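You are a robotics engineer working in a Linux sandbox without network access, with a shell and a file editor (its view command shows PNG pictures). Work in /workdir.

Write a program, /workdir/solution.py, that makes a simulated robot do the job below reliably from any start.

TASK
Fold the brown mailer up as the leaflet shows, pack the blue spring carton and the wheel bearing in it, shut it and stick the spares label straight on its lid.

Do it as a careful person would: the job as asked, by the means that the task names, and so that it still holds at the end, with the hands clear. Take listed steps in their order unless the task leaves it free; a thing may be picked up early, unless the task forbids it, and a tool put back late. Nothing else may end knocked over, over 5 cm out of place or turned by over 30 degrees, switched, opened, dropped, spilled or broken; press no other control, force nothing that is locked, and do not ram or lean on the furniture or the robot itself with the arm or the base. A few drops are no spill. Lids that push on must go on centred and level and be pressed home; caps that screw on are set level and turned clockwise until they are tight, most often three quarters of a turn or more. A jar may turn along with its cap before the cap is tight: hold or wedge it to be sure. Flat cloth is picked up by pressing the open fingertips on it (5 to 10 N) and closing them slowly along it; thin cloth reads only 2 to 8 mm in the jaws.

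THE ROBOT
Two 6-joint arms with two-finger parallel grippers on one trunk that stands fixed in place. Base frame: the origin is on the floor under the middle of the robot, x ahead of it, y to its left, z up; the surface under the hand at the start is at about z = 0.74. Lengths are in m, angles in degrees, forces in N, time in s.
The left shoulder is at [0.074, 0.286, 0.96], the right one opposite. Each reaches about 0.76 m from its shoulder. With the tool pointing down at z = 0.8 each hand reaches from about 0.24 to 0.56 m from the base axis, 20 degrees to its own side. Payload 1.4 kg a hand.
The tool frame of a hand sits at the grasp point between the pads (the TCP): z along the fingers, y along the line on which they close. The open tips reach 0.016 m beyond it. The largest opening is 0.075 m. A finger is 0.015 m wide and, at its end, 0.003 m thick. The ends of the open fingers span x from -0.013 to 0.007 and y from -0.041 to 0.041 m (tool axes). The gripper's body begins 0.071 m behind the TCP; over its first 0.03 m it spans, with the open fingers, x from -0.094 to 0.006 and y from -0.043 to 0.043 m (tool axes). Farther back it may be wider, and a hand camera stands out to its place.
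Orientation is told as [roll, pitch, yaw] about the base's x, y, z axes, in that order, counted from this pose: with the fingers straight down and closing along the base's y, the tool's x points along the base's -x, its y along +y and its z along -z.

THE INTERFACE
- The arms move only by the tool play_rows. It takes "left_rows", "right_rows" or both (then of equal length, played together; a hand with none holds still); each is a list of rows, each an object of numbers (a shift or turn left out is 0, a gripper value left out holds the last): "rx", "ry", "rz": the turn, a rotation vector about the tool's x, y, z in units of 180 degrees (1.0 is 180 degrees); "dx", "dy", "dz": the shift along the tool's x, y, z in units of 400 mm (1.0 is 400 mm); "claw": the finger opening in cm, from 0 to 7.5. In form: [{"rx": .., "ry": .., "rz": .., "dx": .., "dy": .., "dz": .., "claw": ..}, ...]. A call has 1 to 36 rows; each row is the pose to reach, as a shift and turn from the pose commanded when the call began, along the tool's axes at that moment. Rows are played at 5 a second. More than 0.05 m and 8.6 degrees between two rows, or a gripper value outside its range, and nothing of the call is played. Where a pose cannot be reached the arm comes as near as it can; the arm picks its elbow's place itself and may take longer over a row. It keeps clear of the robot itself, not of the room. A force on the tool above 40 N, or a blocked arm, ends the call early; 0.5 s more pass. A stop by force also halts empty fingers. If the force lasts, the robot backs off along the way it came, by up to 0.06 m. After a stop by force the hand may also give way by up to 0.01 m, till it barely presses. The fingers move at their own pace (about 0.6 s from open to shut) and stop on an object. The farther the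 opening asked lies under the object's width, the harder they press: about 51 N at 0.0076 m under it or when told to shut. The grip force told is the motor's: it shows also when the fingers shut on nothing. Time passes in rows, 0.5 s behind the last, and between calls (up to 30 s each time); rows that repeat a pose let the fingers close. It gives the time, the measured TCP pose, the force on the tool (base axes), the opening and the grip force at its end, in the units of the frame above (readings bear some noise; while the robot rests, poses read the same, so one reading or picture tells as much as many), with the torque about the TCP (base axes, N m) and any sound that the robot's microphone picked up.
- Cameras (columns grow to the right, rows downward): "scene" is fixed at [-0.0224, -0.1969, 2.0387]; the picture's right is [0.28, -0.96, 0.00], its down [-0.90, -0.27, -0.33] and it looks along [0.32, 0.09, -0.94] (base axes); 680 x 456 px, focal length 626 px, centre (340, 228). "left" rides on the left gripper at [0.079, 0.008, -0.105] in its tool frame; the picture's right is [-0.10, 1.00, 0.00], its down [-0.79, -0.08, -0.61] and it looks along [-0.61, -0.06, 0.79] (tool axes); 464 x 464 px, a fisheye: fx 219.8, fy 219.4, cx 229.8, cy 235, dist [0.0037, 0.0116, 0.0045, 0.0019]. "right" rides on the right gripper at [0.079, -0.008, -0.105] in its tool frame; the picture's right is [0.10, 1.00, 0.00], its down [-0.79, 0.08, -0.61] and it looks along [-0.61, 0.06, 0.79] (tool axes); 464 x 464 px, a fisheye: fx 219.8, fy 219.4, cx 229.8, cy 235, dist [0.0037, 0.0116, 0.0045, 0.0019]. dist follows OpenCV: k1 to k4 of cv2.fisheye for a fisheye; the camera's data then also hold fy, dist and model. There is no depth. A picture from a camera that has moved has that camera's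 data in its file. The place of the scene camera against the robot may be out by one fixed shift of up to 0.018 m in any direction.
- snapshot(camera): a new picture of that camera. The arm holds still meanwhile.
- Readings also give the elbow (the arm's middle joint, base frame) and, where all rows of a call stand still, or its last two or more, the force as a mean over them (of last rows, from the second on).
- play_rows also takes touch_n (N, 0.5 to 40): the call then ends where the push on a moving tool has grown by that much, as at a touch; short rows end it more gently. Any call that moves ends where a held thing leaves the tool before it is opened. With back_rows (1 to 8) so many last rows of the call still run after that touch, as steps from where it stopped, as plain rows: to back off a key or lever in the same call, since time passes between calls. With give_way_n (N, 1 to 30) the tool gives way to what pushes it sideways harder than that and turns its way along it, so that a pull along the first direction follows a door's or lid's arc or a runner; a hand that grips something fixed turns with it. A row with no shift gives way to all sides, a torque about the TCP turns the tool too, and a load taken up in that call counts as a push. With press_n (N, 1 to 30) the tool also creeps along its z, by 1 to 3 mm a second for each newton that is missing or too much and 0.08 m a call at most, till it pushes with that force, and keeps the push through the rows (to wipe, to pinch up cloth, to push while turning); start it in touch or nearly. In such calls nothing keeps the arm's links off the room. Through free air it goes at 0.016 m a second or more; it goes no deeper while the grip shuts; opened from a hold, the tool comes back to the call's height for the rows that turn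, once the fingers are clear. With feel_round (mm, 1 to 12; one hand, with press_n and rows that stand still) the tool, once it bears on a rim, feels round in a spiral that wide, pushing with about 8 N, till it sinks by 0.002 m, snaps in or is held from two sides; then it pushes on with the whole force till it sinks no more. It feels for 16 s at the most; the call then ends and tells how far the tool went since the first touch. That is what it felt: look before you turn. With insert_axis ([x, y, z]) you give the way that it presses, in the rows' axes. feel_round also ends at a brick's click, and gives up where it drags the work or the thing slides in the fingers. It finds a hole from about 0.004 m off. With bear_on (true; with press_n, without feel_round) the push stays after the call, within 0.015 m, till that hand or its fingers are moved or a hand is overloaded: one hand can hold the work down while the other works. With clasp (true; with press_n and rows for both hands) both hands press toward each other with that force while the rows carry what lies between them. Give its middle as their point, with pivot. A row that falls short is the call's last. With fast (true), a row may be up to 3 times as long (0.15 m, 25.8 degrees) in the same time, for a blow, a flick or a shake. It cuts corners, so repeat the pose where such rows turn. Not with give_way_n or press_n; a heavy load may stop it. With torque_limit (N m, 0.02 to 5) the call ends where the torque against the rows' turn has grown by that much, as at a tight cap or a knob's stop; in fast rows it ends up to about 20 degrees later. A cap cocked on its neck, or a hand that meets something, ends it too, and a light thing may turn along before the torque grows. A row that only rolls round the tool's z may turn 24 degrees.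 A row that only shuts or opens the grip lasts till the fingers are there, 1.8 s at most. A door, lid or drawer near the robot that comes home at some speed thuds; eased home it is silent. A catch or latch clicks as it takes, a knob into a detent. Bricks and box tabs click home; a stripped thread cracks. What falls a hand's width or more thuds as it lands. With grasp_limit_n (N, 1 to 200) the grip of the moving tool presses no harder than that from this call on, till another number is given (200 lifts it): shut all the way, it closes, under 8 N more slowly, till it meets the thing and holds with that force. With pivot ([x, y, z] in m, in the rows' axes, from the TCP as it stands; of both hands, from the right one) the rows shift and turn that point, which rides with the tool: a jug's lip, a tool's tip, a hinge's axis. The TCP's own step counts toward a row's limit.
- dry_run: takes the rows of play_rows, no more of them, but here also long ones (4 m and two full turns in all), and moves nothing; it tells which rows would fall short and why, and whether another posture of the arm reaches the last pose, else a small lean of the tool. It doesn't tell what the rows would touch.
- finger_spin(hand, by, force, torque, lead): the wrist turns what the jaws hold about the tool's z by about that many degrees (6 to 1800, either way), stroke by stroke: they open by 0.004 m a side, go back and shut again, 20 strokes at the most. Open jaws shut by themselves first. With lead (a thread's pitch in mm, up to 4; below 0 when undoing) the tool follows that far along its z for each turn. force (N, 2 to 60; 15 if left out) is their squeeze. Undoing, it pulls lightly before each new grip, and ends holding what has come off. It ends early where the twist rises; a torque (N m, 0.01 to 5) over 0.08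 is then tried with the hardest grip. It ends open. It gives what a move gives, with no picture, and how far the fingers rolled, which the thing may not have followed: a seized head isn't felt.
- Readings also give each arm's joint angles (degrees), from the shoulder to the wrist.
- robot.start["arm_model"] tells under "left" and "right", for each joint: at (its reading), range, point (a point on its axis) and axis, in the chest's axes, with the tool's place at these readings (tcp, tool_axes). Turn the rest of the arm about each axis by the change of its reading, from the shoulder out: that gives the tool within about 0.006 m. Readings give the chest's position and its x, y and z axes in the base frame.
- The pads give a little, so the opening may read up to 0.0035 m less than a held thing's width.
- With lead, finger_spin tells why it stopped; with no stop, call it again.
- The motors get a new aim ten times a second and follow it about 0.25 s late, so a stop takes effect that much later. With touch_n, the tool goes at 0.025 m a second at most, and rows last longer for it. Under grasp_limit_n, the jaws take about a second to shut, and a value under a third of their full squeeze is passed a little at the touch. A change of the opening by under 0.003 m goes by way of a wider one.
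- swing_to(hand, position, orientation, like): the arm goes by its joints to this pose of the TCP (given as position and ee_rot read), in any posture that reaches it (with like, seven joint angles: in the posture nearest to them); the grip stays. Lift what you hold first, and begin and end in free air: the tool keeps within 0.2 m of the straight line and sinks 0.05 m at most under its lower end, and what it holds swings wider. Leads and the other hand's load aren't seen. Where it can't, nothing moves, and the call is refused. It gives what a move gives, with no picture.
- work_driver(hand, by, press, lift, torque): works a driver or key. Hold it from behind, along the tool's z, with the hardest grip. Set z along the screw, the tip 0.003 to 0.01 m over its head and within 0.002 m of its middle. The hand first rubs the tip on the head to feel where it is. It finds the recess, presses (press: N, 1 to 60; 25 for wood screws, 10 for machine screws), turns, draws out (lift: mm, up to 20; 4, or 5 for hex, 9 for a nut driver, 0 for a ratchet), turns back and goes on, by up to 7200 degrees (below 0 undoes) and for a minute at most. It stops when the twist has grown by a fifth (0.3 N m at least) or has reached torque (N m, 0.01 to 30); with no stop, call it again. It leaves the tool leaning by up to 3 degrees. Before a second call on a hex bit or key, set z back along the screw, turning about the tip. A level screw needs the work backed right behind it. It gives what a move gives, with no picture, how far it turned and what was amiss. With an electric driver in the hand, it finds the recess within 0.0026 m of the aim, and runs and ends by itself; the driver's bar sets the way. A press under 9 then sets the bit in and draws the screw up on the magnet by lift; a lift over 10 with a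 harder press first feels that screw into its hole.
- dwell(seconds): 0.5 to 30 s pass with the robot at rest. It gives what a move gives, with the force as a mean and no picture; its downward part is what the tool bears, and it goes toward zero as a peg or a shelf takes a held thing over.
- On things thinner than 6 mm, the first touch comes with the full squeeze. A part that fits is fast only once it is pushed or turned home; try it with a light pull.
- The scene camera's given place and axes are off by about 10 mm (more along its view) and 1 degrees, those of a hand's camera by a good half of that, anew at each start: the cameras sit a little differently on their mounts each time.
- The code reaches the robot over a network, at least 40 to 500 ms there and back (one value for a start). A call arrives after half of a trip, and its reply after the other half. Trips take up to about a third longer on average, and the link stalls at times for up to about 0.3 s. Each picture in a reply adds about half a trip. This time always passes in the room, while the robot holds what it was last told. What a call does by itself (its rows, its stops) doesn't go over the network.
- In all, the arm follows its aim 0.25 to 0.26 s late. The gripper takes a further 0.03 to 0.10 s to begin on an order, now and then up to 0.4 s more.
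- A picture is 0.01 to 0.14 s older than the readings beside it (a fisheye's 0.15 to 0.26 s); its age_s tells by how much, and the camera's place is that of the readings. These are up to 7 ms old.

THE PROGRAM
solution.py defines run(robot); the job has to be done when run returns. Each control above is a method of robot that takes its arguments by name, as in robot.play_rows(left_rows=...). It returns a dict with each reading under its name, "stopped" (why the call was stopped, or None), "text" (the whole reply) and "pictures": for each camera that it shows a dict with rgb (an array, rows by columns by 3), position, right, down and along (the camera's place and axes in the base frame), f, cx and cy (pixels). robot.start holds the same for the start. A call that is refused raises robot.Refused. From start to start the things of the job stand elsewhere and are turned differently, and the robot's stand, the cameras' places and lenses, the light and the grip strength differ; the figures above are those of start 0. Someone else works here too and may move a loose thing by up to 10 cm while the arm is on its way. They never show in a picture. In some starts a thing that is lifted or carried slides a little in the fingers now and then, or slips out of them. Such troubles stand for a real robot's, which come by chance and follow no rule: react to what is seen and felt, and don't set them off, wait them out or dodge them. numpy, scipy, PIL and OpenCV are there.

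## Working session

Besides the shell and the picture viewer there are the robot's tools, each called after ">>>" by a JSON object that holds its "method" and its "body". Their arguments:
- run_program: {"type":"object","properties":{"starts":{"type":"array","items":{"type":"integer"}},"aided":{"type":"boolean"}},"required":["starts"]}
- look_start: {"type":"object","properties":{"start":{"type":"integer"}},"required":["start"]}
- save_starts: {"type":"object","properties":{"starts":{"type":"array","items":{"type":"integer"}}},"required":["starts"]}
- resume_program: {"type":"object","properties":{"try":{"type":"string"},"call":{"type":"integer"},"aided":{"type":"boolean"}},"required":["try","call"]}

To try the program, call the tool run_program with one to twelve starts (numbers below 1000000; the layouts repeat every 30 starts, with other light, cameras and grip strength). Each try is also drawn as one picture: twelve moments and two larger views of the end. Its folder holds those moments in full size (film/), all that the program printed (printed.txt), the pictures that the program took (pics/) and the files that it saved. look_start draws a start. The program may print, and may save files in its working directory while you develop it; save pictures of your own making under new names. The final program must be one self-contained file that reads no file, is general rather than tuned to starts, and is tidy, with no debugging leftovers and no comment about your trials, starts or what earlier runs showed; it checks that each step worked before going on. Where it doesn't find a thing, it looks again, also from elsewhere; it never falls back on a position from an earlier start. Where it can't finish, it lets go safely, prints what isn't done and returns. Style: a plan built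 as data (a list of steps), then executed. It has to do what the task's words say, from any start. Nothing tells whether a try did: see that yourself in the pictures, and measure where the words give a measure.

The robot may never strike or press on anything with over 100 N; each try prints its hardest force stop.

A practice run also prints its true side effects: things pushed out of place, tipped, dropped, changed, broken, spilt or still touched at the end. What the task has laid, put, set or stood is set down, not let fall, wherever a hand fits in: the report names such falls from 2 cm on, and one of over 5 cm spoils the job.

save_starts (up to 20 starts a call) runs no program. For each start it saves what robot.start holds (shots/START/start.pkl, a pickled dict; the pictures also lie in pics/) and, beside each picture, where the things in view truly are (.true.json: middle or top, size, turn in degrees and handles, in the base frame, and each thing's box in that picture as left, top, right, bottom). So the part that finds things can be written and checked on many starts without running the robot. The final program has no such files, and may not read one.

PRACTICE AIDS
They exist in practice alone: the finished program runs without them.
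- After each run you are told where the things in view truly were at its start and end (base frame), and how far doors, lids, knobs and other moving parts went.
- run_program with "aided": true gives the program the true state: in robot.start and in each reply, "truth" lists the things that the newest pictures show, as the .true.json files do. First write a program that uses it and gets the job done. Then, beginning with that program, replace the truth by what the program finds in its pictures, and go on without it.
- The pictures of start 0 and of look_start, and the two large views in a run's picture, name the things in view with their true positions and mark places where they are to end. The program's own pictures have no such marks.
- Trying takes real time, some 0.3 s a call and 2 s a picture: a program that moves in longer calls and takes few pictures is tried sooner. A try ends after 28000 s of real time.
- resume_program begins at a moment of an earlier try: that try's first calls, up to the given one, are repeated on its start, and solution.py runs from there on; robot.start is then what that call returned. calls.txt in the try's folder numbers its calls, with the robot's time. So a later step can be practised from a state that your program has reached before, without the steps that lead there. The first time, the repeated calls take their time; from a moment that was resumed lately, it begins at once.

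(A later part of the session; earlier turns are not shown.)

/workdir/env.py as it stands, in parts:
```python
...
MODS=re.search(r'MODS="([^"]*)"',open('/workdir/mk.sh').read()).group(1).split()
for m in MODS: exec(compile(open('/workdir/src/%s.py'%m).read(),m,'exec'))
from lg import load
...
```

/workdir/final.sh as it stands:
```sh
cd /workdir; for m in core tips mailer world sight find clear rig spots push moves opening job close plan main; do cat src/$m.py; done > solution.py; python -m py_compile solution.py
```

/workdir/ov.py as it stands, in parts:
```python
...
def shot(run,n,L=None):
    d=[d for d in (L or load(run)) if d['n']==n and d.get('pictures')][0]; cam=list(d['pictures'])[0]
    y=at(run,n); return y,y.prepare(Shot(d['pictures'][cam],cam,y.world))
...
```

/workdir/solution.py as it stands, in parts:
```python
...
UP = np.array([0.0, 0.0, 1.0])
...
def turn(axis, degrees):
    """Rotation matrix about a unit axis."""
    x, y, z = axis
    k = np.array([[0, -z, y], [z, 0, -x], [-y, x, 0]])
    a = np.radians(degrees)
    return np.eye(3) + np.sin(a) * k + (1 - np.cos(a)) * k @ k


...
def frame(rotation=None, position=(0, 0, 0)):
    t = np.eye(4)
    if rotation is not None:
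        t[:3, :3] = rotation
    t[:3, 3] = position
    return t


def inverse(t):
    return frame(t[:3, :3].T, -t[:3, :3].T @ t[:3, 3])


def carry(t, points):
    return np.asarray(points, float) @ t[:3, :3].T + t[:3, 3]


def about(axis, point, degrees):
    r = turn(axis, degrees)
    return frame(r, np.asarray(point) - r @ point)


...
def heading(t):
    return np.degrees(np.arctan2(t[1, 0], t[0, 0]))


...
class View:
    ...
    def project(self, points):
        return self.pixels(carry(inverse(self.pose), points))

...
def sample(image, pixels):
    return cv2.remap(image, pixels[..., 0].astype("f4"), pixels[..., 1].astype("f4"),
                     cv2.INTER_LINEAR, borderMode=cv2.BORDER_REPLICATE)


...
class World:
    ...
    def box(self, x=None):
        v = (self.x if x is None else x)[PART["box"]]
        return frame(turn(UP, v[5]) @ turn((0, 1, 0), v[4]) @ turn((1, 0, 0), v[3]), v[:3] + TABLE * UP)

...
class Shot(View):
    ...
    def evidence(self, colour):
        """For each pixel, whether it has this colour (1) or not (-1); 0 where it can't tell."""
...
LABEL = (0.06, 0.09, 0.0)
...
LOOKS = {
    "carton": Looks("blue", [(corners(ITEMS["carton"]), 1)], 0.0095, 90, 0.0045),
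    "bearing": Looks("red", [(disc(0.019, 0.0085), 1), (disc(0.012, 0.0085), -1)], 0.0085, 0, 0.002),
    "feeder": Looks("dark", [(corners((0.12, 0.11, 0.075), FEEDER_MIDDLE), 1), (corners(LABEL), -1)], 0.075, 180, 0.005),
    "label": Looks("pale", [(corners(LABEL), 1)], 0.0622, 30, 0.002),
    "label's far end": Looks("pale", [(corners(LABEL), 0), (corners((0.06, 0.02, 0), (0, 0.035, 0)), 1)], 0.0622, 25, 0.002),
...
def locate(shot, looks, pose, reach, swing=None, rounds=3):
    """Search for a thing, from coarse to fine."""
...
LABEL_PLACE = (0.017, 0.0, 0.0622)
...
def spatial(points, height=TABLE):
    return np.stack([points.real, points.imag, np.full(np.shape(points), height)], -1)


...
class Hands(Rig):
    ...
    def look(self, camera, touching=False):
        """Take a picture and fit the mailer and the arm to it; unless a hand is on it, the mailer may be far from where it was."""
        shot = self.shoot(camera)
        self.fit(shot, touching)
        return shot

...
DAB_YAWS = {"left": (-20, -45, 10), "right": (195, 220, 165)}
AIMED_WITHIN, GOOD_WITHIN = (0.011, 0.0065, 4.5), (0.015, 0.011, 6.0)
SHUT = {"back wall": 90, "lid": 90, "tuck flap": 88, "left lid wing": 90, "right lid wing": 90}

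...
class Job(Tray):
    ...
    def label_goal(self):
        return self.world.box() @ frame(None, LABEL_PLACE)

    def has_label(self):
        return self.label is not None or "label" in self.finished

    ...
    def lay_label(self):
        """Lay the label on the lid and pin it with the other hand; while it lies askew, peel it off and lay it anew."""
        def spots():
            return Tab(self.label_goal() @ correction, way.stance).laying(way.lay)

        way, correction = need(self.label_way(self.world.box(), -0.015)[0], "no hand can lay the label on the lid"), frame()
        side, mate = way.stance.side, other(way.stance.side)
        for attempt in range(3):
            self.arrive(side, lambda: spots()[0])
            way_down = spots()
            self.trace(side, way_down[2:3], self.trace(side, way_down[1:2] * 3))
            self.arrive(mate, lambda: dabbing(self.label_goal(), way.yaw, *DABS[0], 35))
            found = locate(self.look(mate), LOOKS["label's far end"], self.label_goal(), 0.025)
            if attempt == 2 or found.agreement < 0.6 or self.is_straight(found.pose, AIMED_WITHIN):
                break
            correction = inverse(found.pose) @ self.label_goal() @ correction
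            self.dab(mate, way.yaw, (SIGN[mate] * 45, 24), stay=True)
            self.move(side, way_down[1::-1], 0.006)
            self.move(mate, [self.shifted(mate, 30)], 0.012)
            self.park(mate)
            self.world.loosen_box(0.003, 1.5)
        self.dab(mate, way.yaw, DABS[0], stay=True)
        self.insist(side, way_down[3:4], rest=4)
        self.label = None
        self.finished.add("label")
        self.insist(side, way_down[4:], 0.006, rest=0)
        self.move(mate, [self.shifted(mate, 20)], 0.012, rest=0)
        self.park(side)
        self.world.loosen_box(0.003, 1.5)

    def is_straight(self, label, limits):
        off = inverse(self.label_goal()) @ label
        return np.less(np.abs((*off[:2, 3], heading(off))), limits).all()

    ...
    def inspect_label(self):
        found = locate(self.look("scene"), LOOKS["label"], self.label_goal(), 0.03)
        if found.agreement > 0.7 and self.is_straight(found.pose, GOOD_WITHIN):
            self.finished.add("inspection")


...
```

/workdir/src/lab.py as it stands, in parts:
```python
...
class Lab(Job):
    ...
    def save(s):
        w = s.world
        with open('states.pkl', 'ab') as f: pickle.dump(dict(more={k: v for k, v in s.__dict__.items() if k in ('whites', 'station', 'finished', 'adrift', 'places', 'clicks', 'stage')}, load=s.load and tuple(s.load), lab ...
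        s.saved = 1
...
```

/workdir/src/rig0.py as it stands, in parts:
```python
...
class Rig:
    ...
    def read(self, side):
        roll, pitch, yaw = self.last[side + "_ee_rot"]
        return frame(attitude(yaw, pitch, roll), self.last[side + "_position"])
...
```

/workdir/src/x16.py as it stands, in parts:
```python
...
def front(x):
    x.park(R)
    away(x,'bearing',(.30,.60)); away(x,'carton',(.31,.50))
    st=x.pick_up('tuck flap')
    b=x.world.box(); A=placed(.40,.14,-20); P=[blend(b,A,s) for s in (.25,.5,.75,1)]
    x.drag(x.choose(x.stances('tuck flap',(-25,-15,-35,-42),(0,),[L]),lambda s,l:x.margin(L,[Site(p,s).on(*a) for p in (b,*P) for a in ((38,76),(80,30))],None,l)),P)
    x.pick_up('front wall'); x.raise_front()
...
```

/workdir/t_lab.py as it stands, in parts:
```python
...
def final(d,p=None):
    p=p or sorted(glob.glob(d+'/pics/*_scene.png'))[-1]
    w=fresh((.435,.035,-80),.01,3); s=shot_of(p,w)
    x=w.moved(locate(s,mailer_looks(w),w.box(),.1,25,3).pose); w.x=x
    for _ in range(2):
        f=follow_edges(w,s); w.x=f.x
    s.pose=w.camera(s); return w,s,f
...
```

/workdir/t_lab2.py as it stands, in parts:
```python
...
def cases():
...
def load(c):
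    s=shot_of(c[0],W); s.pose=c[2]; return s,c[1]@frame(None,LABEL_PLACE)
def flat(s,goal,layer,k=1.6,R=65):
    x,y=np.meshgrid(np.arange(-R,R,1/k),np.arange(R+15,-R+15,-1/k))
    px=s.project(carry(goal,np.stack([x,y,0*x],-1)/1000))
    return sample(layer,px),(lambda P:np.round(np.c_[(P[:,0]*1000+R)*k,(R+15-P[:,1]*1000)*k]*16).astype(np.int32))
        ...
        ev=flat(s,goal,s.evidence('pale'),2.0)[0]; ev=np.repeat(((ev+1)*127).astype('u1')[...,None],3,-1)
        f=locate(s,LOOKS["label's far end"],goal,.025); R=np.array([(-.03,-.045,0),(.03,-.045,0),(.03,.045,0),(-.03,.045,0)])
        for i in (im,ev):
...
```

View /workdir/v/a.png

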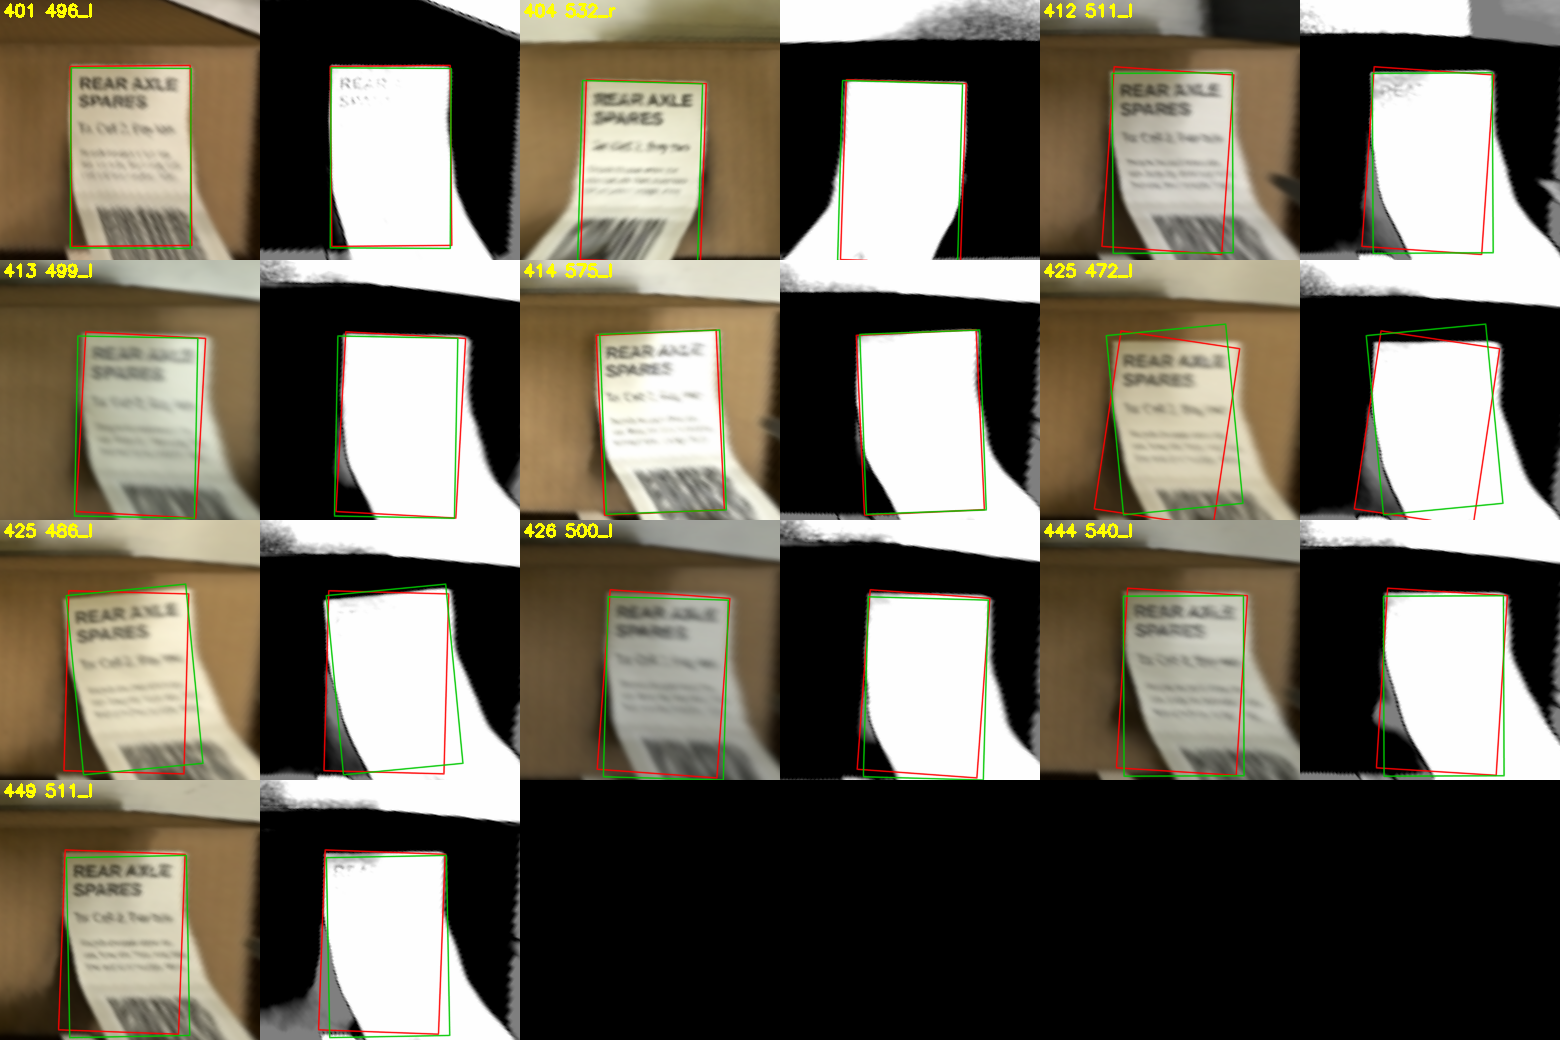

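```bash
cd /workdir && cat > t_lab3.py <<'E'
from t_lab2 import *
def squared(shot, label):
    """A label's pose, turned about its far end till that edge lies as in the picture."""
    x, y = np.meshgrid(np.linspace(-0.023, 0.023, 24), LABEL[1] / 2 + np.linspace(-0.005, 0.006, 45))
    for _ in range(2):
        pale = sample(shot.evidence("pale"), shot.project(carry(label, np.stack([x, y, 0 * x], -1))))
        edge = np.ptp(y) * np.minimum(pale, 0).mean(0)
        label = label @ about(UP, (0, LABEL[1] / 2, 0), np.degrees(theilslopes(edge, x[0])[0]))
    return label
from scipy.stats import theilslopes
E=[]
for c in cases():
    s,goal=load(c); f=locate(s,LOOKS["label's far end"],goal,.025); a=inverse(goal)@f.pose; b=inverse(goal)@squared(s,f.pose)
    print(c[0][5:18],'end %5.1f %5.1f %5.1f | old %5.1f %5.1f %5.1f | new %5.1f %5.1f %5.1f'%tuple(v for o in (c[3],a,b) for v in (*(o[:2,3]*1000),heading(o))))
    if not any(n in c[0] for n in ('472_l','start419','start479')): E.append([[*((o-c[3])[:2,3]*1000),heading(o)-heading(c[3])] for o in (a,b)])
E=np.array(E); print(E.mean(0).round(2),E.std(0).round(2),np.abs(E).max(0).round(2),sep='\n')
T=[]
for d in ('runs/077_start419','runs/078_start479','runs/078_start519'):
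    w,s,f=final(d); goal=w.box()@frame(None,LABEL_PLACE); m=locate(s,LOOKS['label'],goal,.03)
    im,to=flat(s,goal@frame(None,(0,-.015,0)),s.smooth,2.0); im=np.clip(im,0,255).astype('u1').copy()
    ev=flat(s,goal@frame(None,(0,-.015,0)),s.evidence('pale'),2.0)[0]; ev=np.repeat(((ev+1)*127).astype('u1')[...,None],3,-1); R=np.array([(-.03,-.045,0),(.03,-.045,0),(.03,.045,0),(-.03,.045,0)])
    for i in (im,ev): cv2.polylines(i,[to(carry(frame(None,(0,.015,0))@inverse(goal)@m.pose,R))],True,(255,0,0),1,cv2.LINE_AA,4)
    T+=[im,ev]; print(d,heading(inverse(goal)@m.pose),heading(inverse(goal)@squared(s,m.pose)))
Image.fromarray(np.hstack(T)).save('v/a.png')
E
python t_lab3.py; sed -n 1,25p solution.py
```

```text
076_start400/ end  -2.9   3.8  -1.6 | old  -3.0   3.3  -1.3 | new  -2.6   3.3  -0.9
076_start401/ end   0.1   1.2  -0.3 | old   0.2   2.3   0.5 | new  -0.3   2.3  -0.1
076_start402/ end   1.8   1.7   0.3 | old   1.1   1.5  -0.6 | new   2.3   1.5   0.9
076_start403/ end   2.2  -4.6   0.3 | old  -1.3  -2.4  -0.0 | new  -1.1  -2.4   0.3
076_start404/ end  -5.2  -5.8  -1.6 | old  -3.6  -5.5  -1.9 | new  -2.9  -5.6  -1.0
076_start405/ end  -0.5   0.1   1.6 | old  -0.8   2.0   1.8 | new  -0.2   2.0   2.6
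076_start406/ end   1.0  -3.8   2.1 | old   4.2  -2.6   2.2 | new   4.3  -2.5   2.4
076_start407/ end   6.3  -4.8  -2.3 | old   8.2  -3.7  -3.1 | new   9.5  -3.8  -1.4
076_start408/ end   0.8  -1.8   0.3 | old   1.7  -1.8  -0.5 | new   1.9  -1.8  -0.3
076_start409/ end  -0.6   2.0  -0.8 | old  -2.0   5.1  -0.8 | new  -1.1   5.1   0.3
076_start410/ end  -0.9   2.3  -0.3 | old  -2.2   2.3  -0.5 | new  -1.9   2.3  -0.1
076_start411/ end   1.9  -0.2  -0.3 | old   2.5  -1.5  -0.5 | new   3.7  -1.5   1.0
077_start412/ end   1.1  -1.3   0.3 | old  -1.3  -0.1  -3.9 | new   2.8  -0.2   1.3
077_start413/ end   2.8  -3.3  -1.1 | old   5.2  -2.2  -3.1 | new   6.9  -2.3  -0.9
077_start414/ end   6.3  -0.8   2.1 | old   4.9  -1.0   2.6 | new   5.6  -1.0   3.5
077_start415/ end   9.3   1.3   0.3 | old  10.9   2.0  -0.4 | new  11.8   2.0   0.7
077_start416/ end  -1.3  -0.8  -0.2 | old   1.2  -0.1   1.1 | new   1.5  -0.0   1.5
077_start417/ end  -6.5   3.0  -1.1 | old  -5.8   4.4  -0.5 | new  -6.0   4.4  -0.8
077_start418/ end   0.6   6.4   0.3 | old  -0.2   5.6   1.0 | new  -0.7   5.6   0.3
077_start419/ end   2.8  -7.4   5.5 | old   1.6  -1.0   0.5 | new   2.8  -1.0   2.1
077_start420/ end   8.7   0.4   2.3 | old   8.5   1.5   2.6 | new   9.2   1.5   3.5
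077_start421/ end  -0.5  -1.8  -0.3 | old   0.5  -0.0   0.8 | new   0.7  -0.0   1.0
077_start422/ end   0.8   5.5   1.1 | old   0.8   3.6   1.3 | new   1.3   3.6   1.9
077_start423/ end   6.0  -5.7  -0.6 | old   7.1  -2.9   0.0 | new   7.7  -2.9   0.8
078_start424/ end  -0.8  -4.1   0.8 | old  -1.3  -1.5   0.6 | new  -1.2  -1.5   0.8
078_start425/ end   2.0   0.5   5.5 | old  -1.7  -4.1  -8.5 | new   5.5  -4.6   0.8
078_start425/ end   2.0   0.5   5.5 | old  -2.1  -0.9  -1.5 | new   3.9  -0.7   6.1
078_start426/ end   7.7  -4.0  -1.6 | old   6.5  -1.7  -4.1 | new   9.1  -1.8  -0.9
078_start427/ end  -1.8   2.7  -1.6 | old  -1.3   2.9  -0.8 | new  -1.3   2.9  -0.8
078_start428/ end   2.4  -6.0   0.2 | old   0.4  -4.9  -0.8 | new   1.7  -4.9   0.9
078_start429/ end  -3.5  -3.7   2.1 | old  -2.5   0.4   2.4 | new  -2.2   0.4   2.9
078_start444/ end   6.6  -2.7   0.2 | old   5.7  -0.6  -3.6 | new   8.6  -0.7   0.2
078_start449/ end  -1.2  -3.0   1.1 | old  -4.3  -0.8  -2.1 | new  -1.3  -0.8   1.8
078_start453/ end   4.7   0.3   2.1 | old   5.3   1.2   1.9 | new   6.1   1.2   2.9
078_start479/ end   1.8  -7.0   3.5 | old   0.6  -0.8  -0.8 | new   3.6  -0.7   3.0
078_start517/ end   1.4  -1.7  -0.3 | old   0.7  -0.0   0.1 | new   1.2  -0.0   0.6
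078_start519/ end  -3.9  -3.4   4.0 | old   0.7  -0.9   2.2 | new   1.5  -0.9   3.1
[[-0.01  1.03 -0.65]
 [ 0.99  1.03  0.63]]
[[1.85 1.34 1.72]
 [1.67 1.33 0.56]]
[[4.64 4.06 7.03]
 [5.37 4.08 1.74]]
runs/077_start419 5.49960962859398 5.49960962859398
runs/078_start479 3.4655628997117884 3.4655628997117884
runs/078_start519 3.974074581932336 3.3719616509592583
"""Folds the brown mailer, packs the spring carton and the wheel bearing in it, shuts it and labels it.

The job is listed in PLAN, at the end. One filter (World) follows the mailer's place, its folds and the arms' errors
in the pictures; the hands' moves are given against the mailer and checked for room before they are played.
"""

from collections import namedtuple
from contextlib import contextmanager, suppress
from copy import copy
from functools import cache
from itertools import chain, cycle, product

import cv2
import numpy as np
from scipy.ndimage import gaussian_filter, grey_closing, map_coordinates
from scipy.spatial import ConvexHull
from scipy.spatial.distance import cdist
from scipy.spatial.transform import Rotation

SIDES = ("left", "right")
SIGN = {"left": -1, "right": 1}
DOWN = np.diag([-1.0, 1.0, -1.0])
UP = np.array([0.0, 0.0, 1.0])
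TABLE = 0.74
TIP = 0.016
```

View /workdir/v/a.png

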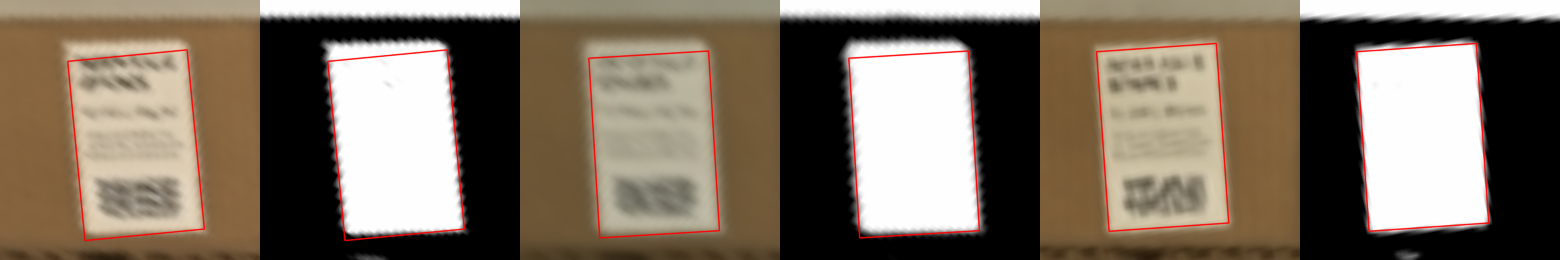

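```bash
cd /workdir && ls runs/078_start479/film | tr '\n' ' '; python - <<'E'
import glob,json,numpy as np,cv2
from PIL import Image
def crop(p,c,S=620,R=.085):
    j=json.load(open(p[:-4]+'.json')); im=np.array(Image.open(p).convert('RGB'))
    d=np.array(c)-j['position']; z=d@j['along']; u,v=j['cx']+j['f']*(d@j['right'])/z,j['cy']+j['f']*(d@j['down'])/z; r=j['f']*R/z
    print(j['position'],j['along'])
    k=S/2/r; return cv2.warpAffine(im,np.array([[k,0,S/2-k*u],[0,k,S/2-k*v]]),(S,S),flags=cv2.INTER_CUBIC)
T=[crop(sorted(glob.glob('runs/%s/pics/*_scene.png'%d))[-1],c) for d,c in (('077_start419',(.435,.02,.8)),('078_start479',(.429,.023,.8)))]
Image.fromarray(np.hstack(T)).save('v/a.png')
E
```

```text
00_0s.png 01_38s.png 02_96s.png 03_192s.png 04_300s.png 05_467s.png 06_637s.png 07_729s.png 08_814s.png 09_913s.png 10_1049s.png 11_1149s.png [0.1106, -0.807, 1.2089] [0.3062, 0.8577, -0.4129]
[-0.0728, -0.9918, 1.5175] [0.3567, 0.7501, -0.5568]
```

View /workdir/v/a.png

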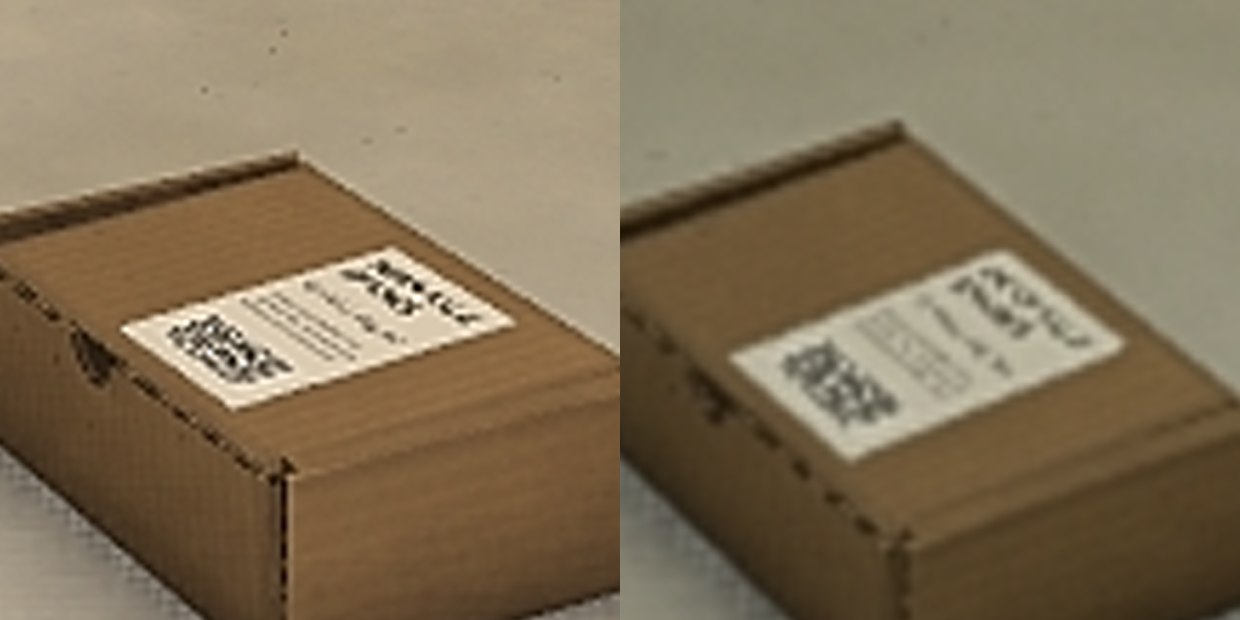

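View /workdir/runs/078_start479/film.png

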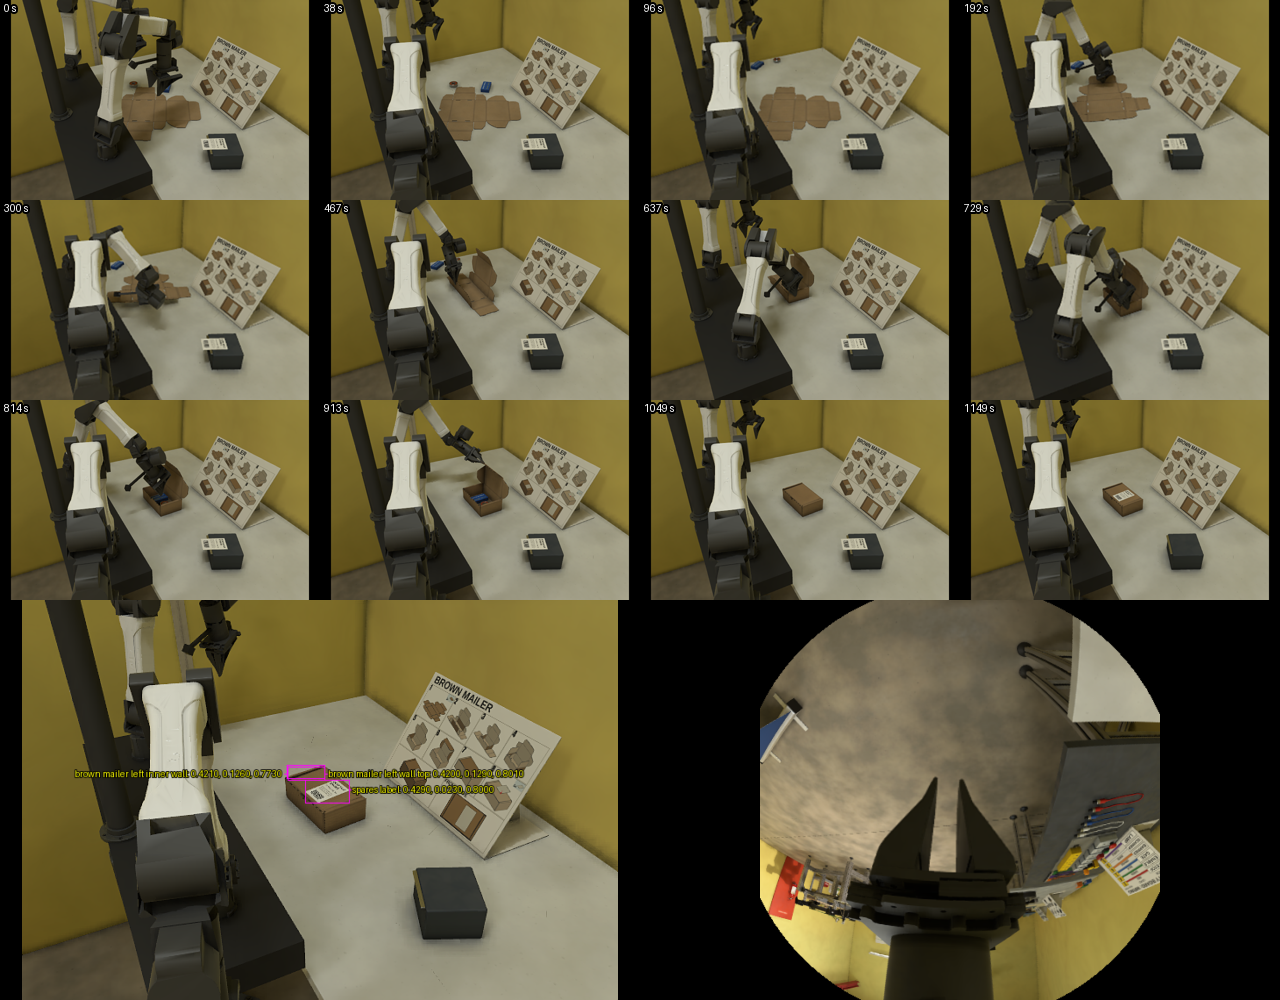

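```bash
cd /workdir && cat > t_lab4.py <<'E'
from t_lab2 import *
from scipy.stats import theilslopes
def squared(shot, label):
    x, y = np.meshgrid(np.linspace(-0.023, 0.023, 24), LABEL[1] / 2 + np.linspace(-0.005, 0.006, 45))
    for _ in range(2):
        pale = sample(shot.evidence("pale"), shot.project(carry(label, np.stack([x, y, 0 * x], -1))))
        edge = np.ptp(y) * np.minimum(pale, 0).mean(0)
        label = label @ about(UP, (0, LABEL[1] / 2, 0), np.degrees(theilslopes(edge, x[0])[0]))
    return label
SAG=frame(turn((1,0,0),2.4),(0,0,-0.002))
TR={424:1,425:6,427:-1,428:0,429:2,449:1,479:1,444:0,453:1,517:0,519:3,419:2,414:3}
E=[]
for c in cases():
    d=c[0].split('/pics')[0]; n=int(d.split('start')[1]); w,s0,f=final(d); g=w.box()@frame(None,LABEL_PLACE)@SAG
    m=locate(s0,LOOKS['label'],g,.03); e=inverse(g)@m.pose
    s,goal=load(c); goal=goal@SAG; f=locate(s,LOOKS["label's far end"],goal,.025); b=inverse(goal)@squared(s,f.pose)
    if n in TR: print(n,TR[n],'end level %5.1f %5.1f %5.1f | end sag %5.1f %5.1f %5.1f | lay %5.1f %5.1f %5.1f'%tuple(v for o in (c[3],e,b) for v in (*(o[:2,3]*1000),heading(o))),'agr %.2f %.2f'%(m.agreement,f.agreement))
    if '472_l' not in c[0]: E.append([*((b-e)[:2,3]*1000),heading(b)-heading(e),m.agreement,f.agreement])
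E=np.array(E); print(E.mean(0).round(2),E.std(0).round(2),E.max(0).round(2),E.min(0).round(2),sep='\n')
E
python t_lab4.py; grep -n "^def about" -A6 solution.py; grep -n "^def sample" -A8 solution.py
```

```text
414 3 end level   6.3  -0.8   2.1 | end sag   6.8  -0.6   2.9 | lay   6.4  -1.0   3.6 agr 1.00 0.68
419 2 end level   2.8  -7.4   5.5 | end sag  -1.3  -1.5   1.1 | lay   3.5  -1.1   2.1 agr 0.98 0.68
424 1 end level  -0.8  -4.1   0.8 | end sag  -0.3  -3.8   1.6 | lay  -0.6  -1.7   0.9 agr 1.00 0.65
425 6 end level   2.0   0.5   5.5 | end sag   2.0   0.7   6.0 | lay   3.8  -5.4   0.7 agr 0.99 0.54
425 6 end level   2.0   0.5   5.5 | end sag   2.0   0.7   6.0 | lay   2.7  -1.6   6.2 agr 0.99 0.55
427 -1 end level  -1.8   2.7  -1.6 | end sag  -1.9   2.9  -1.1 | lay  -0.5   2.8  -0.6 agr 0.95 0.61
428 0 end level   2.4  -6.0   0.2 | end sag   2.4  -5.7   0.2 | lay   2.5  -4.9   0.9 agr 0.99 0.61
429 2 end level  -3.5  -3.7   2.1 | end sag  -3.7  -3.0   2.3 | lay  -1.3   0.2   3.1 agr 0.99 0.62
444 0 end level   6.6  -2.7   0.2 | end sag   6.4  -2.7  -0.6 | lay   8.9  -1.3   0.2 agr 0.98 0.63
449 1 end level  -1.2  -3.0   1.1 | end sag  -1.4  -2.4   1.1 | lay  -1.0  -1.3   1.8 agr 1.00 0.63
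453 1 end level   4.7   0.3   2.1 | end sag   4.2   0.9   1.6 | lay   6.6   0.9   3.0 agr 1.00 0.69
479 1 end level   1.8  -7.0   3.5 | end sag  -1.2  -2.0   0.8 | lay   4.2  -1.0   3.1 agr 0.94 0.60
517 0 end level   1.4  -1.7  -0.3 | end sag   1.7  -1.5   0.2 | lay   1.8  -0.0   0.7 agr 1.00 0.62
519 3 end level  -3.9  -3.4   4.0 | end sag  -4.3  -2.4   3.5 | lay   1.6  -1.1   3.2 agr 0.98 0.59
[1.6  0.49 0.53 0.99 0.64]
[1.92 1.2  0.64 0.01 0.03]
[5.84 3.23 2.29 1.   0.7 ]
[-2.64 -2.29 -0.92  0.94  0.55]
64:def about(axis, point, degrees):
65-    r = turn(axis, degrees)
66-    return frame(r, np.asarray(point) - r @ point)
67-
68-
69-def placed(x, y, yaw):
70-    return frame(turn(UP, yaw), (x, y, TABLE))
247:def sample(image, pixels):
248-    return cv2.remap(image, pixels[..., 0].astype("f4"), pixels[..., 1].astype("f4"),
249-                     cv2.INTER_LINEAR, borderMode=cv2.BORDER_REPLICATE)
250-
251-
252-def square_grid(reach, step):
253-    ticks = np.arange(-reach, reach + step / 2, step)
254-    return np.stack(np.meshgrid(ticks, ticks), -1).reshape(-1, 2)
255-
```

```bash
cd /workdir && cat sub.py && python - <<'E'
import re
def sub(f,a,b):
    p='src/%s.py'%f; s=open(p).read(); assert s.count(a)==1,(f,a,s.count(a)); open(p,'w').write(s.replace(a,b))
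sub('core','from scipy.spatial.transform import Rotation\n','from scipy.spatial.transform import Rotation\nfrom scipy.stats import theilslopes\n')
s=open('src/find.py').read()
s+='''

def squared(shot, label):
    """A label's pose, turned about its far end till that edge lies as in the picture."""
    x, y = np.meshgrid(np.linspace(-0.023, 0.023, 24), LABEL[1] / 2 + np.linspace(-0.005, 0.006, 45))
    for _ in range(2):
        pale = sample(shot.evidence("pale"), shot.project(carry(label, np.stack([x, y, 0 * x], -1))))
        edge = np.ptp(y) * np.minimum(pale, 0).mean(0)
        label = label @ about(UP, (0, LABEL[1] / 2, 0), np.degrees(theilslopes(edge, x[0])[0]))
    return label
'''
open('src/find.py','w').write(s)
sub('close','AIMED_WITHIN, GOOD_WITHIN = (0.011, 0.0065, 4.5), (0.015, 0.011, 6.0)\n','AIMED_WITHIN, GOOD_WITHIN = (0.012, 0.0065, 4.5), (0.015, 0.011, 6.0)\nLID_SAG = frame(turn((1, 0, 0), 2.4), (0, 0, -0.002))\n')
sub('close','''            found = locate(self.look(mate), LOOKS["label's far end"], self.label_goal(), 0.025)
            if attempt == 2 or found.agreement < 0.6 or self.is_straight(found.pose, AIMED_WITHIN):
                break
            correction = inverse(found.pose) @ self.label_goal() @ correction
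''','''            shot = self.look(mate)
            found = locate(shot, LOOKS["label's far end"], self.label_bed(), 0.025)
            lying = squared(shot, found.pose)
            if attempt == 2 or found.agreement < 0.5 or self.is_straight(lying, AIMED_WITHIN):
                break
            correction = inverse(lying) @ self.label_bed() @ correction
''')
sub('close','''        off = inverse(self.label_goal()) @ label
''','''        off = inverse(self.label_bed()) @ label
''')
sub('close','''        found = locate(self.look("scene"), LOOKS["label"], self.label_goal(), 0.03)
''','''        found = locate(self.look("scene"), LOOKS["label"], self.label_bed(), 0.03)
''')
sub('close','''    def has_label(self):
''','''    def label_bed(self):
        """The label's place as the cameras see it: the shut lid sags a little toward the front."""
        return self.label_goal() @ LID_SAG

    def has_label(self):
''')
E
sh final.sh && python unused.py; diff old/final_076.py solution.py; python - <<'E'
exec(open('/workdir/t_lab2.py').read().split("if __name__")[0])
for c in cases():
    if 'start425' in c[0]:
        s,goal=load(c); bed=goal@LID_SAG; f=locate(s,LOOKS["label's far end"],bed,.025); l=squared(s,f.pose); print((inverse(l)@bed).round(4), heading(inverse(bed)@l))
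E
```

```text
def sub(f,a,b):
    f='/workdir/src/'+f+'.py'; s=open(f).read(); assert s.count(a)==1,(f,a[:60],s.count(a)); open(f,'w').write(s.replace(a,b))
def run 3069
undefined set()
3070 lines; longest 139 0
18a19
> from scipy.stats import theilslopes
825a827,836
> def squared(shot, label):
>     """A label's pose, turned about its far end till that edge lies as in the picture."""
>     x, y = np.meshgrid(np.linspace(-0.023, 0.023, 24), LABEL[1] / 2 + np.linspace(-0.005, 0.006, 45))
>     for _ in range(2):
>         pale = sample(shot.evidence("pale"), shot.project(carry(label, np.stack([x, y, 0 * x], -1))))
>         edge = np.ptp(y) * np.minimum(pale, 0).mean(0)
>         label = label @ about(UP, (0, LABEL[1] / 2, 0), np.degrees(theilslopes(edge, x[0])[0]))
>     return label
> 
> 
2595c2606,2607
< AIMED_WITHIN, GOOD_WITHIN = (0.011, 0.0065, 4.5), (0.015, 0.011, 6.0)
---
> AIMED_WITHIN, GOOD_WITHIN = (0.012, 0.0065, 4.5), (0.015, 0.011, 6.0)
> LID_SAG = frame(turn((1, 0, 0), 2.4), (0, 0, -0.002))
2865a2878,2881
>     def label_bed(self):
>         """The label's place as the cameras see it: the shut lid sags a little toward the front."""
>         return self.label_goal() @ LID_SAG
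> 
2915,2916c2931,2934
<             found = locate(self.look(mate), LOOKS["label's far end"], self.label_goal(), 0.025)
<             if attempt == 2 or found.agreement < 0.6 or self.is_straight(found.pose, AIMED_WITHIN):
---
>             shot = self.look(mate)
>             found = locate(shot, LOOKS["label's far end"], self.label_bed(), 0.025)
>             lying = squared(shot, found.pose)
>             if attempt == 2 or found.agreement < 0.5 or self.is_straight(lying, AIMED_WITHIN):
2918c2936
<             correction = inverse(found.pose) @ self.label_goal() @ correction
---
>             correction = inverse(lying) @ self.label_bed() @ correction
2934c2952
<         off = inverse(self.label_goal()) @ label
---
>         off = inverse(self.label_bed()) @ label
2953c2971
<         found = locate(self.look("scene"), LOOKS["label"], self.label_goal(), 0.03)
---
>         found = locate(self.look("scene"), LOOKS["label"], self.label_bed(), 0.03)
[[ 9.999e-01  1.280e-02  0.000e+00 -3.800e-03]
 [-1.280e-02  9.999e-01  0.000e+00  5.400e-03]
 [ 0.000e+00  0.000e+00  1.000e+00 -2.000e-04]
 [ 0.000e+00  0.000e+00  0.000e+00  1.000e+00]] 0.7338875530629596
[[ 9.941e-01  1.080e-01  0.000e+00 -2.500e-03]
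 [-1.080e-01  9.941e-01 -0.000e+00  1.900e-03]
 [ 0.000e+00  0.000e+00  1.000e+00 -1.000e-04]
 [ 0.000e+00  0.000e+00  0.000e+00  1.000e+00]] 6.201394425600449
```

>>> {"method": "run_program", "body": {"starts": [605,610,611,612,613,614,615,616,617,618,619,620]}}

```text
start 605: the program ran to its end; ended at 1053 s after 482 calls; force stops 0; side effects: none; picture: runs/079_start605/film.png
truly, at the start (base frame, m): brown mailer middle [0.385, 0.005, 0.741], turned 9.0 degrees; blue spring carton middle [0.534, 0.252, 0.749], turned 119.0 degrees; brown mailer inside top [0.384, 0.008, 0.743], turned 9.0 degrees; wheel bearing middle [0.501, 0.423, 0.748], turned -44.0 degrees; spares label middle [0.414, -0.232, 0.815], turned -107.0 degrees; brown mailer tuck flap middle [0.345, 0.253, 0.741], turned to -0.0 degrees (shut 90.0, open 0.0); brown mailer left front ear middle [0.285, -0.097, 0.741], turned to -0.0 degrees (shut 90.0, open 0.0); brown mailer lid middle [0.357, 0.173, 0.741], turned to -0.0 degrees (shut 90.0, open 0.0); brown mailer front wall middle [0.398, -0.08, 0.741], turned to 0.0 degrees (shut 90.0, open 0.0); brown mailer right lid wing middle [0.46, 0.19, 0.741], turned to 0.0 degrees (shut 90.0, open 0.0); brown mailer left outer wall middle [0.263, -0.015, 0.741], turned to -0.0 degrees (shut 90.0, open 0.0); brown mailer left wall top middle [0.231, -0.02, 0.741], turned to -0.0 degrees (shut 90.0, open 0.0); brown mailer left lid wing middle [0.255, 0.157, 0.741], turned to 0.0 degrees (shut 90.0, open 0.0); brown mailer back wall middle [0.371, 0.09, 0.741], turned to -0.0 degrees (shut 90.0, open 0.0); label feeder middle [0.45, -0.243, 0.777], turned -107.0 degrees; brown mailer left inner wall middle [0.199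, -0.025, 0.741], turned to -0.0 degrees (shut 90.0, open 0.0)
truly, at the end (base frame, m): brown mailer middle [0.451, 0.034, 0.741], turned -78.0 degrees; spares label middle [0.451, 0.019, 0.8], turned -76.0 degrees; label feeder middle [0.45, -0.243, 0.777], turned -107.0 degrees; brown mailer left wall top middle [0.432, 0.122, 0.801], turned to 81.3 degrees (shut 90.0, open 0.0); brown mailer left outer wall middle [0.431, 0.125, 0.771], turned to 89.6 degrees (shut 90.0, open 0.0); brown mailer left inner wall middle [0.433, 0.119, 0.773], turned to 97.9 degrees (shut 90.0, open 0.0); brown mailer left lid wing middle [0.435, 0.111, 0.777], turned to 98.5 degrees (shut 90.0, open 0.0)
truly, parts that move: brown mailer tuck flap turns from 90 (shut) to 0 (open) degrees: -0 at the start, -0.2 to 112.7 on the way, 88.4 at the end; brown mailer left front ear turns from 90 (shut) to 0 (open) degrees: -0 at the start, -22.7 to 170.8 on the way, 89.5 at the end; brown mailer lid turns from 90 (shut) to 0 (open) degrees: -0 at the start, -3.7 to 91.1 on the way, 91.1 at the end; brown mailer front wall turns from 90 (shut) to 0 (open) degrees: 0 at the start, 0 to 146.2 on the way, 86.6 at the end; brown mailer right lid wing turns from 90 (shut) to 0 (open) degrees: 0 at the start, 0 to 169.2 on the way, 98.9 at the end; brown mailer left outer wall turns from 90 (shut) to 0 (open) degrees: -0 at the start, -0 to 90.5 on the way, 89.6 at the end; brown mailer left wall top turns from 90 (shut) to 0 (open) degrees: -0 at the start, -0 to 99 on the way, 81.3 at the end; brown mailer left lid wing turns from 90 (shut) to 0 (open) degrees: 0 at the start, -0.9 to 164.4 on the way, 98.5 at the end
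find the things
get the carton out of the way
get the bearing out of the way
pick the tuck flap up
draw the blank to where there is room
pick the front wall up
stand the front wall up
stand the back wall up
bring the right side within reach
fold the right front ear in
fold the right back ear in
crease the right side
roll the right wall over the ears
click the right wall's tabs home
bring the left side within reach
fold the left front ear in
fold the left back ear in
crease the left side
roll the left wall over the ears
click the left wall's tabs home
bring the mailer to where it can be shut
pack the carton
pack the bearing
see that both lie in the mailer
fold the lid's left wing in
bend the tuck flap
fold the lid's right wing in
shut the lid
take the label
lay the label on the lid
press the label down
see that the label sits straight
The mailer is packed, shut and labelled.

start 610: the program ran to its end; ended at 1146 s after 485 calls; force stops 0; side effects: none; picture: runs/079_start610/film.png
truly, at the start (base frame, m): brown mailer middle [0.473, -0.122, 0.741], turned -42.0 degrees; blue spring carton middle [0.386, 0.209, 0.749], turned 115.0 degrees; brown mailer inside top [0.476, -0.119, 0.743], turned -42.0 degrees; wheel bearing middle [0.476, 0.273, 0.748], turned -79.0 degrees; spares label middle [0.556, -0.419, 0.815], turned -81.0 degrees; brown mailer front wall middle [0.416, -0.186, 0.741], turned to 0.0 degrees (shut 90.0, open 0.0); brown mailer left front ear middle [0.331, -0.109, 0.741], turned to -0.0 degrees (shut 90.0, open 0.0); brown mailer left inner wall middle [0.334, 0.003, 0.741], turned to 0.0 degrees (shut 90.0, open 0.0); brown mailer left wall top middle [0.358, -0.018, 0.741], turned to 0.0 degrees (shut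 90.0, open 0.0); brown mailer left outer wall middle [0.382, -0.04, 0.741], turned to -0.0 degrees (shut 90.0, open 0.0); brown mailer left back ear middle [0.445, 0.017, 0.741], turned to 0.0 degrees (shut 90.0, open 0.0); brown mailer right front ear middle [0.502, -0.262, 0.741], turned to -0.0 degrees (shut 90.0, open 0.0); brown mailer left lid wing middle [0.511, 0.074, 0.741], turned to 0.0 degrees (shut 90.0, open 0.0); brown mailer right outer wall middle [0.565, -0.205, 0.741], turned to -0.0 degrees (shut 90.0, open 0.0); brown mailer back wall middle [0.531, -0.058, 0.741], turned to -0.0 degrees (shut 90.0, open 0.0); brown mailer right wall top middle [0.589, -0.227, 0.741], turned to 0.0 degrees (shut 90.0, open 0.0)
truly, at the end (base frame, m): brown mailer middle [0.446, 0.026, 0.741], turned -75.0 degrees; spares label middle [0.453, 0.015, 0.8], turned -75.0 degrees; label feeder middle [0.593, -0.413, 0.777], turned -81.0 degrees; brown mailer left wall top middle [0.423, 0.113, 0.801], turned to 81.9 degrees (shut 90.0, open 0.0); brown mailer left outer wall middle [0.422, 0.117, 0.771], turned to 89.6 degrees (shut 90.0, open 0.0); brown mailer left inner wall middle [0.424, 0.11, 0.772], turned to 97.3 degrees (shut 90.0, open 0.0); brown mailer left lid wing middle [0.426, 0.102, 0.777], turned to 99.6 degrees (shut 90.0, open 0.0)
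truly, parts that move: brown mailer front wall turns from 90 (shut) to 0 (open) degrees: 0 at the start, 0 to 145.4 on the way, 86.4 at the end; brown mailer left front ear turns from 90 (shut) to 0 (open) degrees: -0 at the start, -20.7 to 172 on the way, 89.5 at the end; brown mailer left inner wall turns from 90 (shut) to 0 (open) degrees: 0 at the start, -0.1 to 108.6 on the way, 97.3 at the end; brown mailer left wall top turns from 90 (shut) to 0 (open) degrees: 0 at the start, -0.1 to 98.6 on the way, 81.9 at the end; brown mailer left outer wall turns from 90 (shut) to 0 (open) degrees: -0 at the start, -0.3 to 90.6 on the way, 89.6 at the end; brown mailer left back ear turns from 90 (shut) to 0 (open) degrees: 0 at the start, -5.3 to 172 on the way, 89.5 at the end; brown mailer right front ear turns from 90 (shut) to 0 (open) degrees: -0 at the start, -20.7 to 168.6 on the way, 89.5 at the end; brown mailer left lid wing turns from 90 (shut) to 0 (open) degrees: 0 at the start, 0 to 166.2 on the way, 99.6 at the end
find the things
get the carton out of the way
get the bearing out of the way
push the blank within reach
pick the tuck flap up
draw the blank to where there is room
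pick the front wall up
stand the front wall up
stand the back wall up
bring the right side within reach
fold the right front ear in
fold the right back ear in
crease the right side
roll the right wall over the ears
click the right wall's tabs home
bring the left side within reach
fold the left front ear in
fold the left back ear in
crease the left side
roll the left wall over the ears
click the left wall's tabs home
bring the mailer to where it can be shut
pack the carton
pack the bearing
see that both lie in the mailer
fold the lid's left wing in
bend the tuck flap
fold the lid's right wing in
shut the lid
take the label
lay the label on the lid
press the label down
see that the label sits straight
The mailer is packed, shut and labelled.

start 611: the program ran to its end; ended at 1049 s after 477 calls; force stops 0; side effects: none; picture: runs/079_start611/film.png
truly, at the start (base frame, m): brown mailer middle [0.516, 0.01, 0.741], turned 33.0 degrees; blue spring carton middle [0.588, 0.413, 0.749], turned -65.0 degrees; brown mailer inside top [0.514, 0.014, 0.743], turned 33.0 degrees; wheel bearing middle [0.397, 0.394, 0.748], turned -160.0 degrees; spares label middle [0.518, -0.235, 0.815], turned -58.0 degrees; brown mailer tuck flap middle [0.379, 0.221, 0.741], turned to -0.0 degrees (shut 90.0, open 0.0); brown mailer lid middle [0.423, 0.153, 0.741], turned to -0.0 degrees (shut 90.0, open 0.0); brown mailer left lid wing middle [0.336, 0.098, 0.741], turned to 0.0 degrees (shut 90.0, open 0.0); brown mailer right lid wing middle [0.51, 0.211, 0.741], turned to 0.0 degrees (shut 90.0, open 0.0); brown mailer back wall middle [0.469, 0.083, 0.741], turned to -0.0 degrees (shut 90.0, open 0.0); brown mailer left back ear middle [0.374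, 0.019, 0.741], turned to 0.0 degrees (shut 90.0, open 0.0); brown mailer right back ear middle [0.566, 0.144, 0.741], turned to 0.0 degrees (shut 90.0, open 0.0); brown mailer left outer wall middle [0.413, -0.057, 0.741], turned to -0.0 degrees (shut 90.0, open 0.0); brown mailer left wall top middle [0.385, -0.075, 0.741], turned to 0.0 degrees (shut 90.0, open 0.0); brown mailer left inner wall middle [0.358, -0.092, 0.741], turned to 0.0 degrees (shut 90.0, open 0.0); brown mailer right outer wall middle [0.619, 0.077, 0.741], turned to -0.0 degrees (shut 90.0, open 0.0)
truly, at the end (base frame, m): brown mailer middle [0.438, 0.028, 0.741], turned -82.0 degrees; spares label middle [0.442, 0.012, 0.8], turned -82.0 degrees; label feeder middle [0.55, -0.215, 0.777], turned -58.0 degrees; brown mailer left wall top middle [0.426, 0.117, 0.801], turned to 82.7 degrees (shut 90.0, open 0.0); brown mailer left outer wall middle [0.425, 0.12, 0.771], turned to 89.6 degrees (shut 90.0, open 0.0); brown mailer left inner wall middle [0.426, 0.113, 0.772], turned to 96.5 degrees (shut 90.0, open 0.0); brown mailer left lid wing middle [0.428, 0.106, 0.777], turned to 98.2 degrees (shut 90.0, open 0.0)
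truly, parts that move: brown mailer tuck flap turns from 90 (shut) to 0 (open) degrees: -0 at the start, -0 to 116.1 on the way, 88.4 at the end; brown mailer lid turns from 90 (shut) to 0 (open) degrees: -0 at the start, -2.4 to 91.1 on the way, 91.1 at the end; brown mailer left lid wing turns from 90 (shut) to 0 (open) degrees: 0 at the start, -0.4 to 164.1 on the way, 98.2 at the end; brown mailer right lid wing turns from 90 (shut) to 0 (open) degrees: 0 at the start, 0 to 168 on the way, 99.9 at the end; brown mailer back wall turns from 90 (shut) to 0 (open) degrees: -0 at the start, -0.1 to 137.8 on the way, 91.3 at the end; brown mailer left back ear turns from 90 (shut) to 0 (open) degrees: 0 at the start, -4.7 to 171.8 on the way, 89.5 at the end; brown mailer right back ear turns from 90 (shut) to 0 (open) degrees: 0 at the start, -1.1 to 171.8 on the way, 89.5 at the end; brown mailer left outer wall turns from 90 (shut) to 0 (open) degrees: -0 at the start, -0 to 90.6 on the way, 89.6 at the end
find the things
get the carton out of the way
get the bearing out of the way
push the blank within reach
pick the tuck flap up
draw the blank to where there is room
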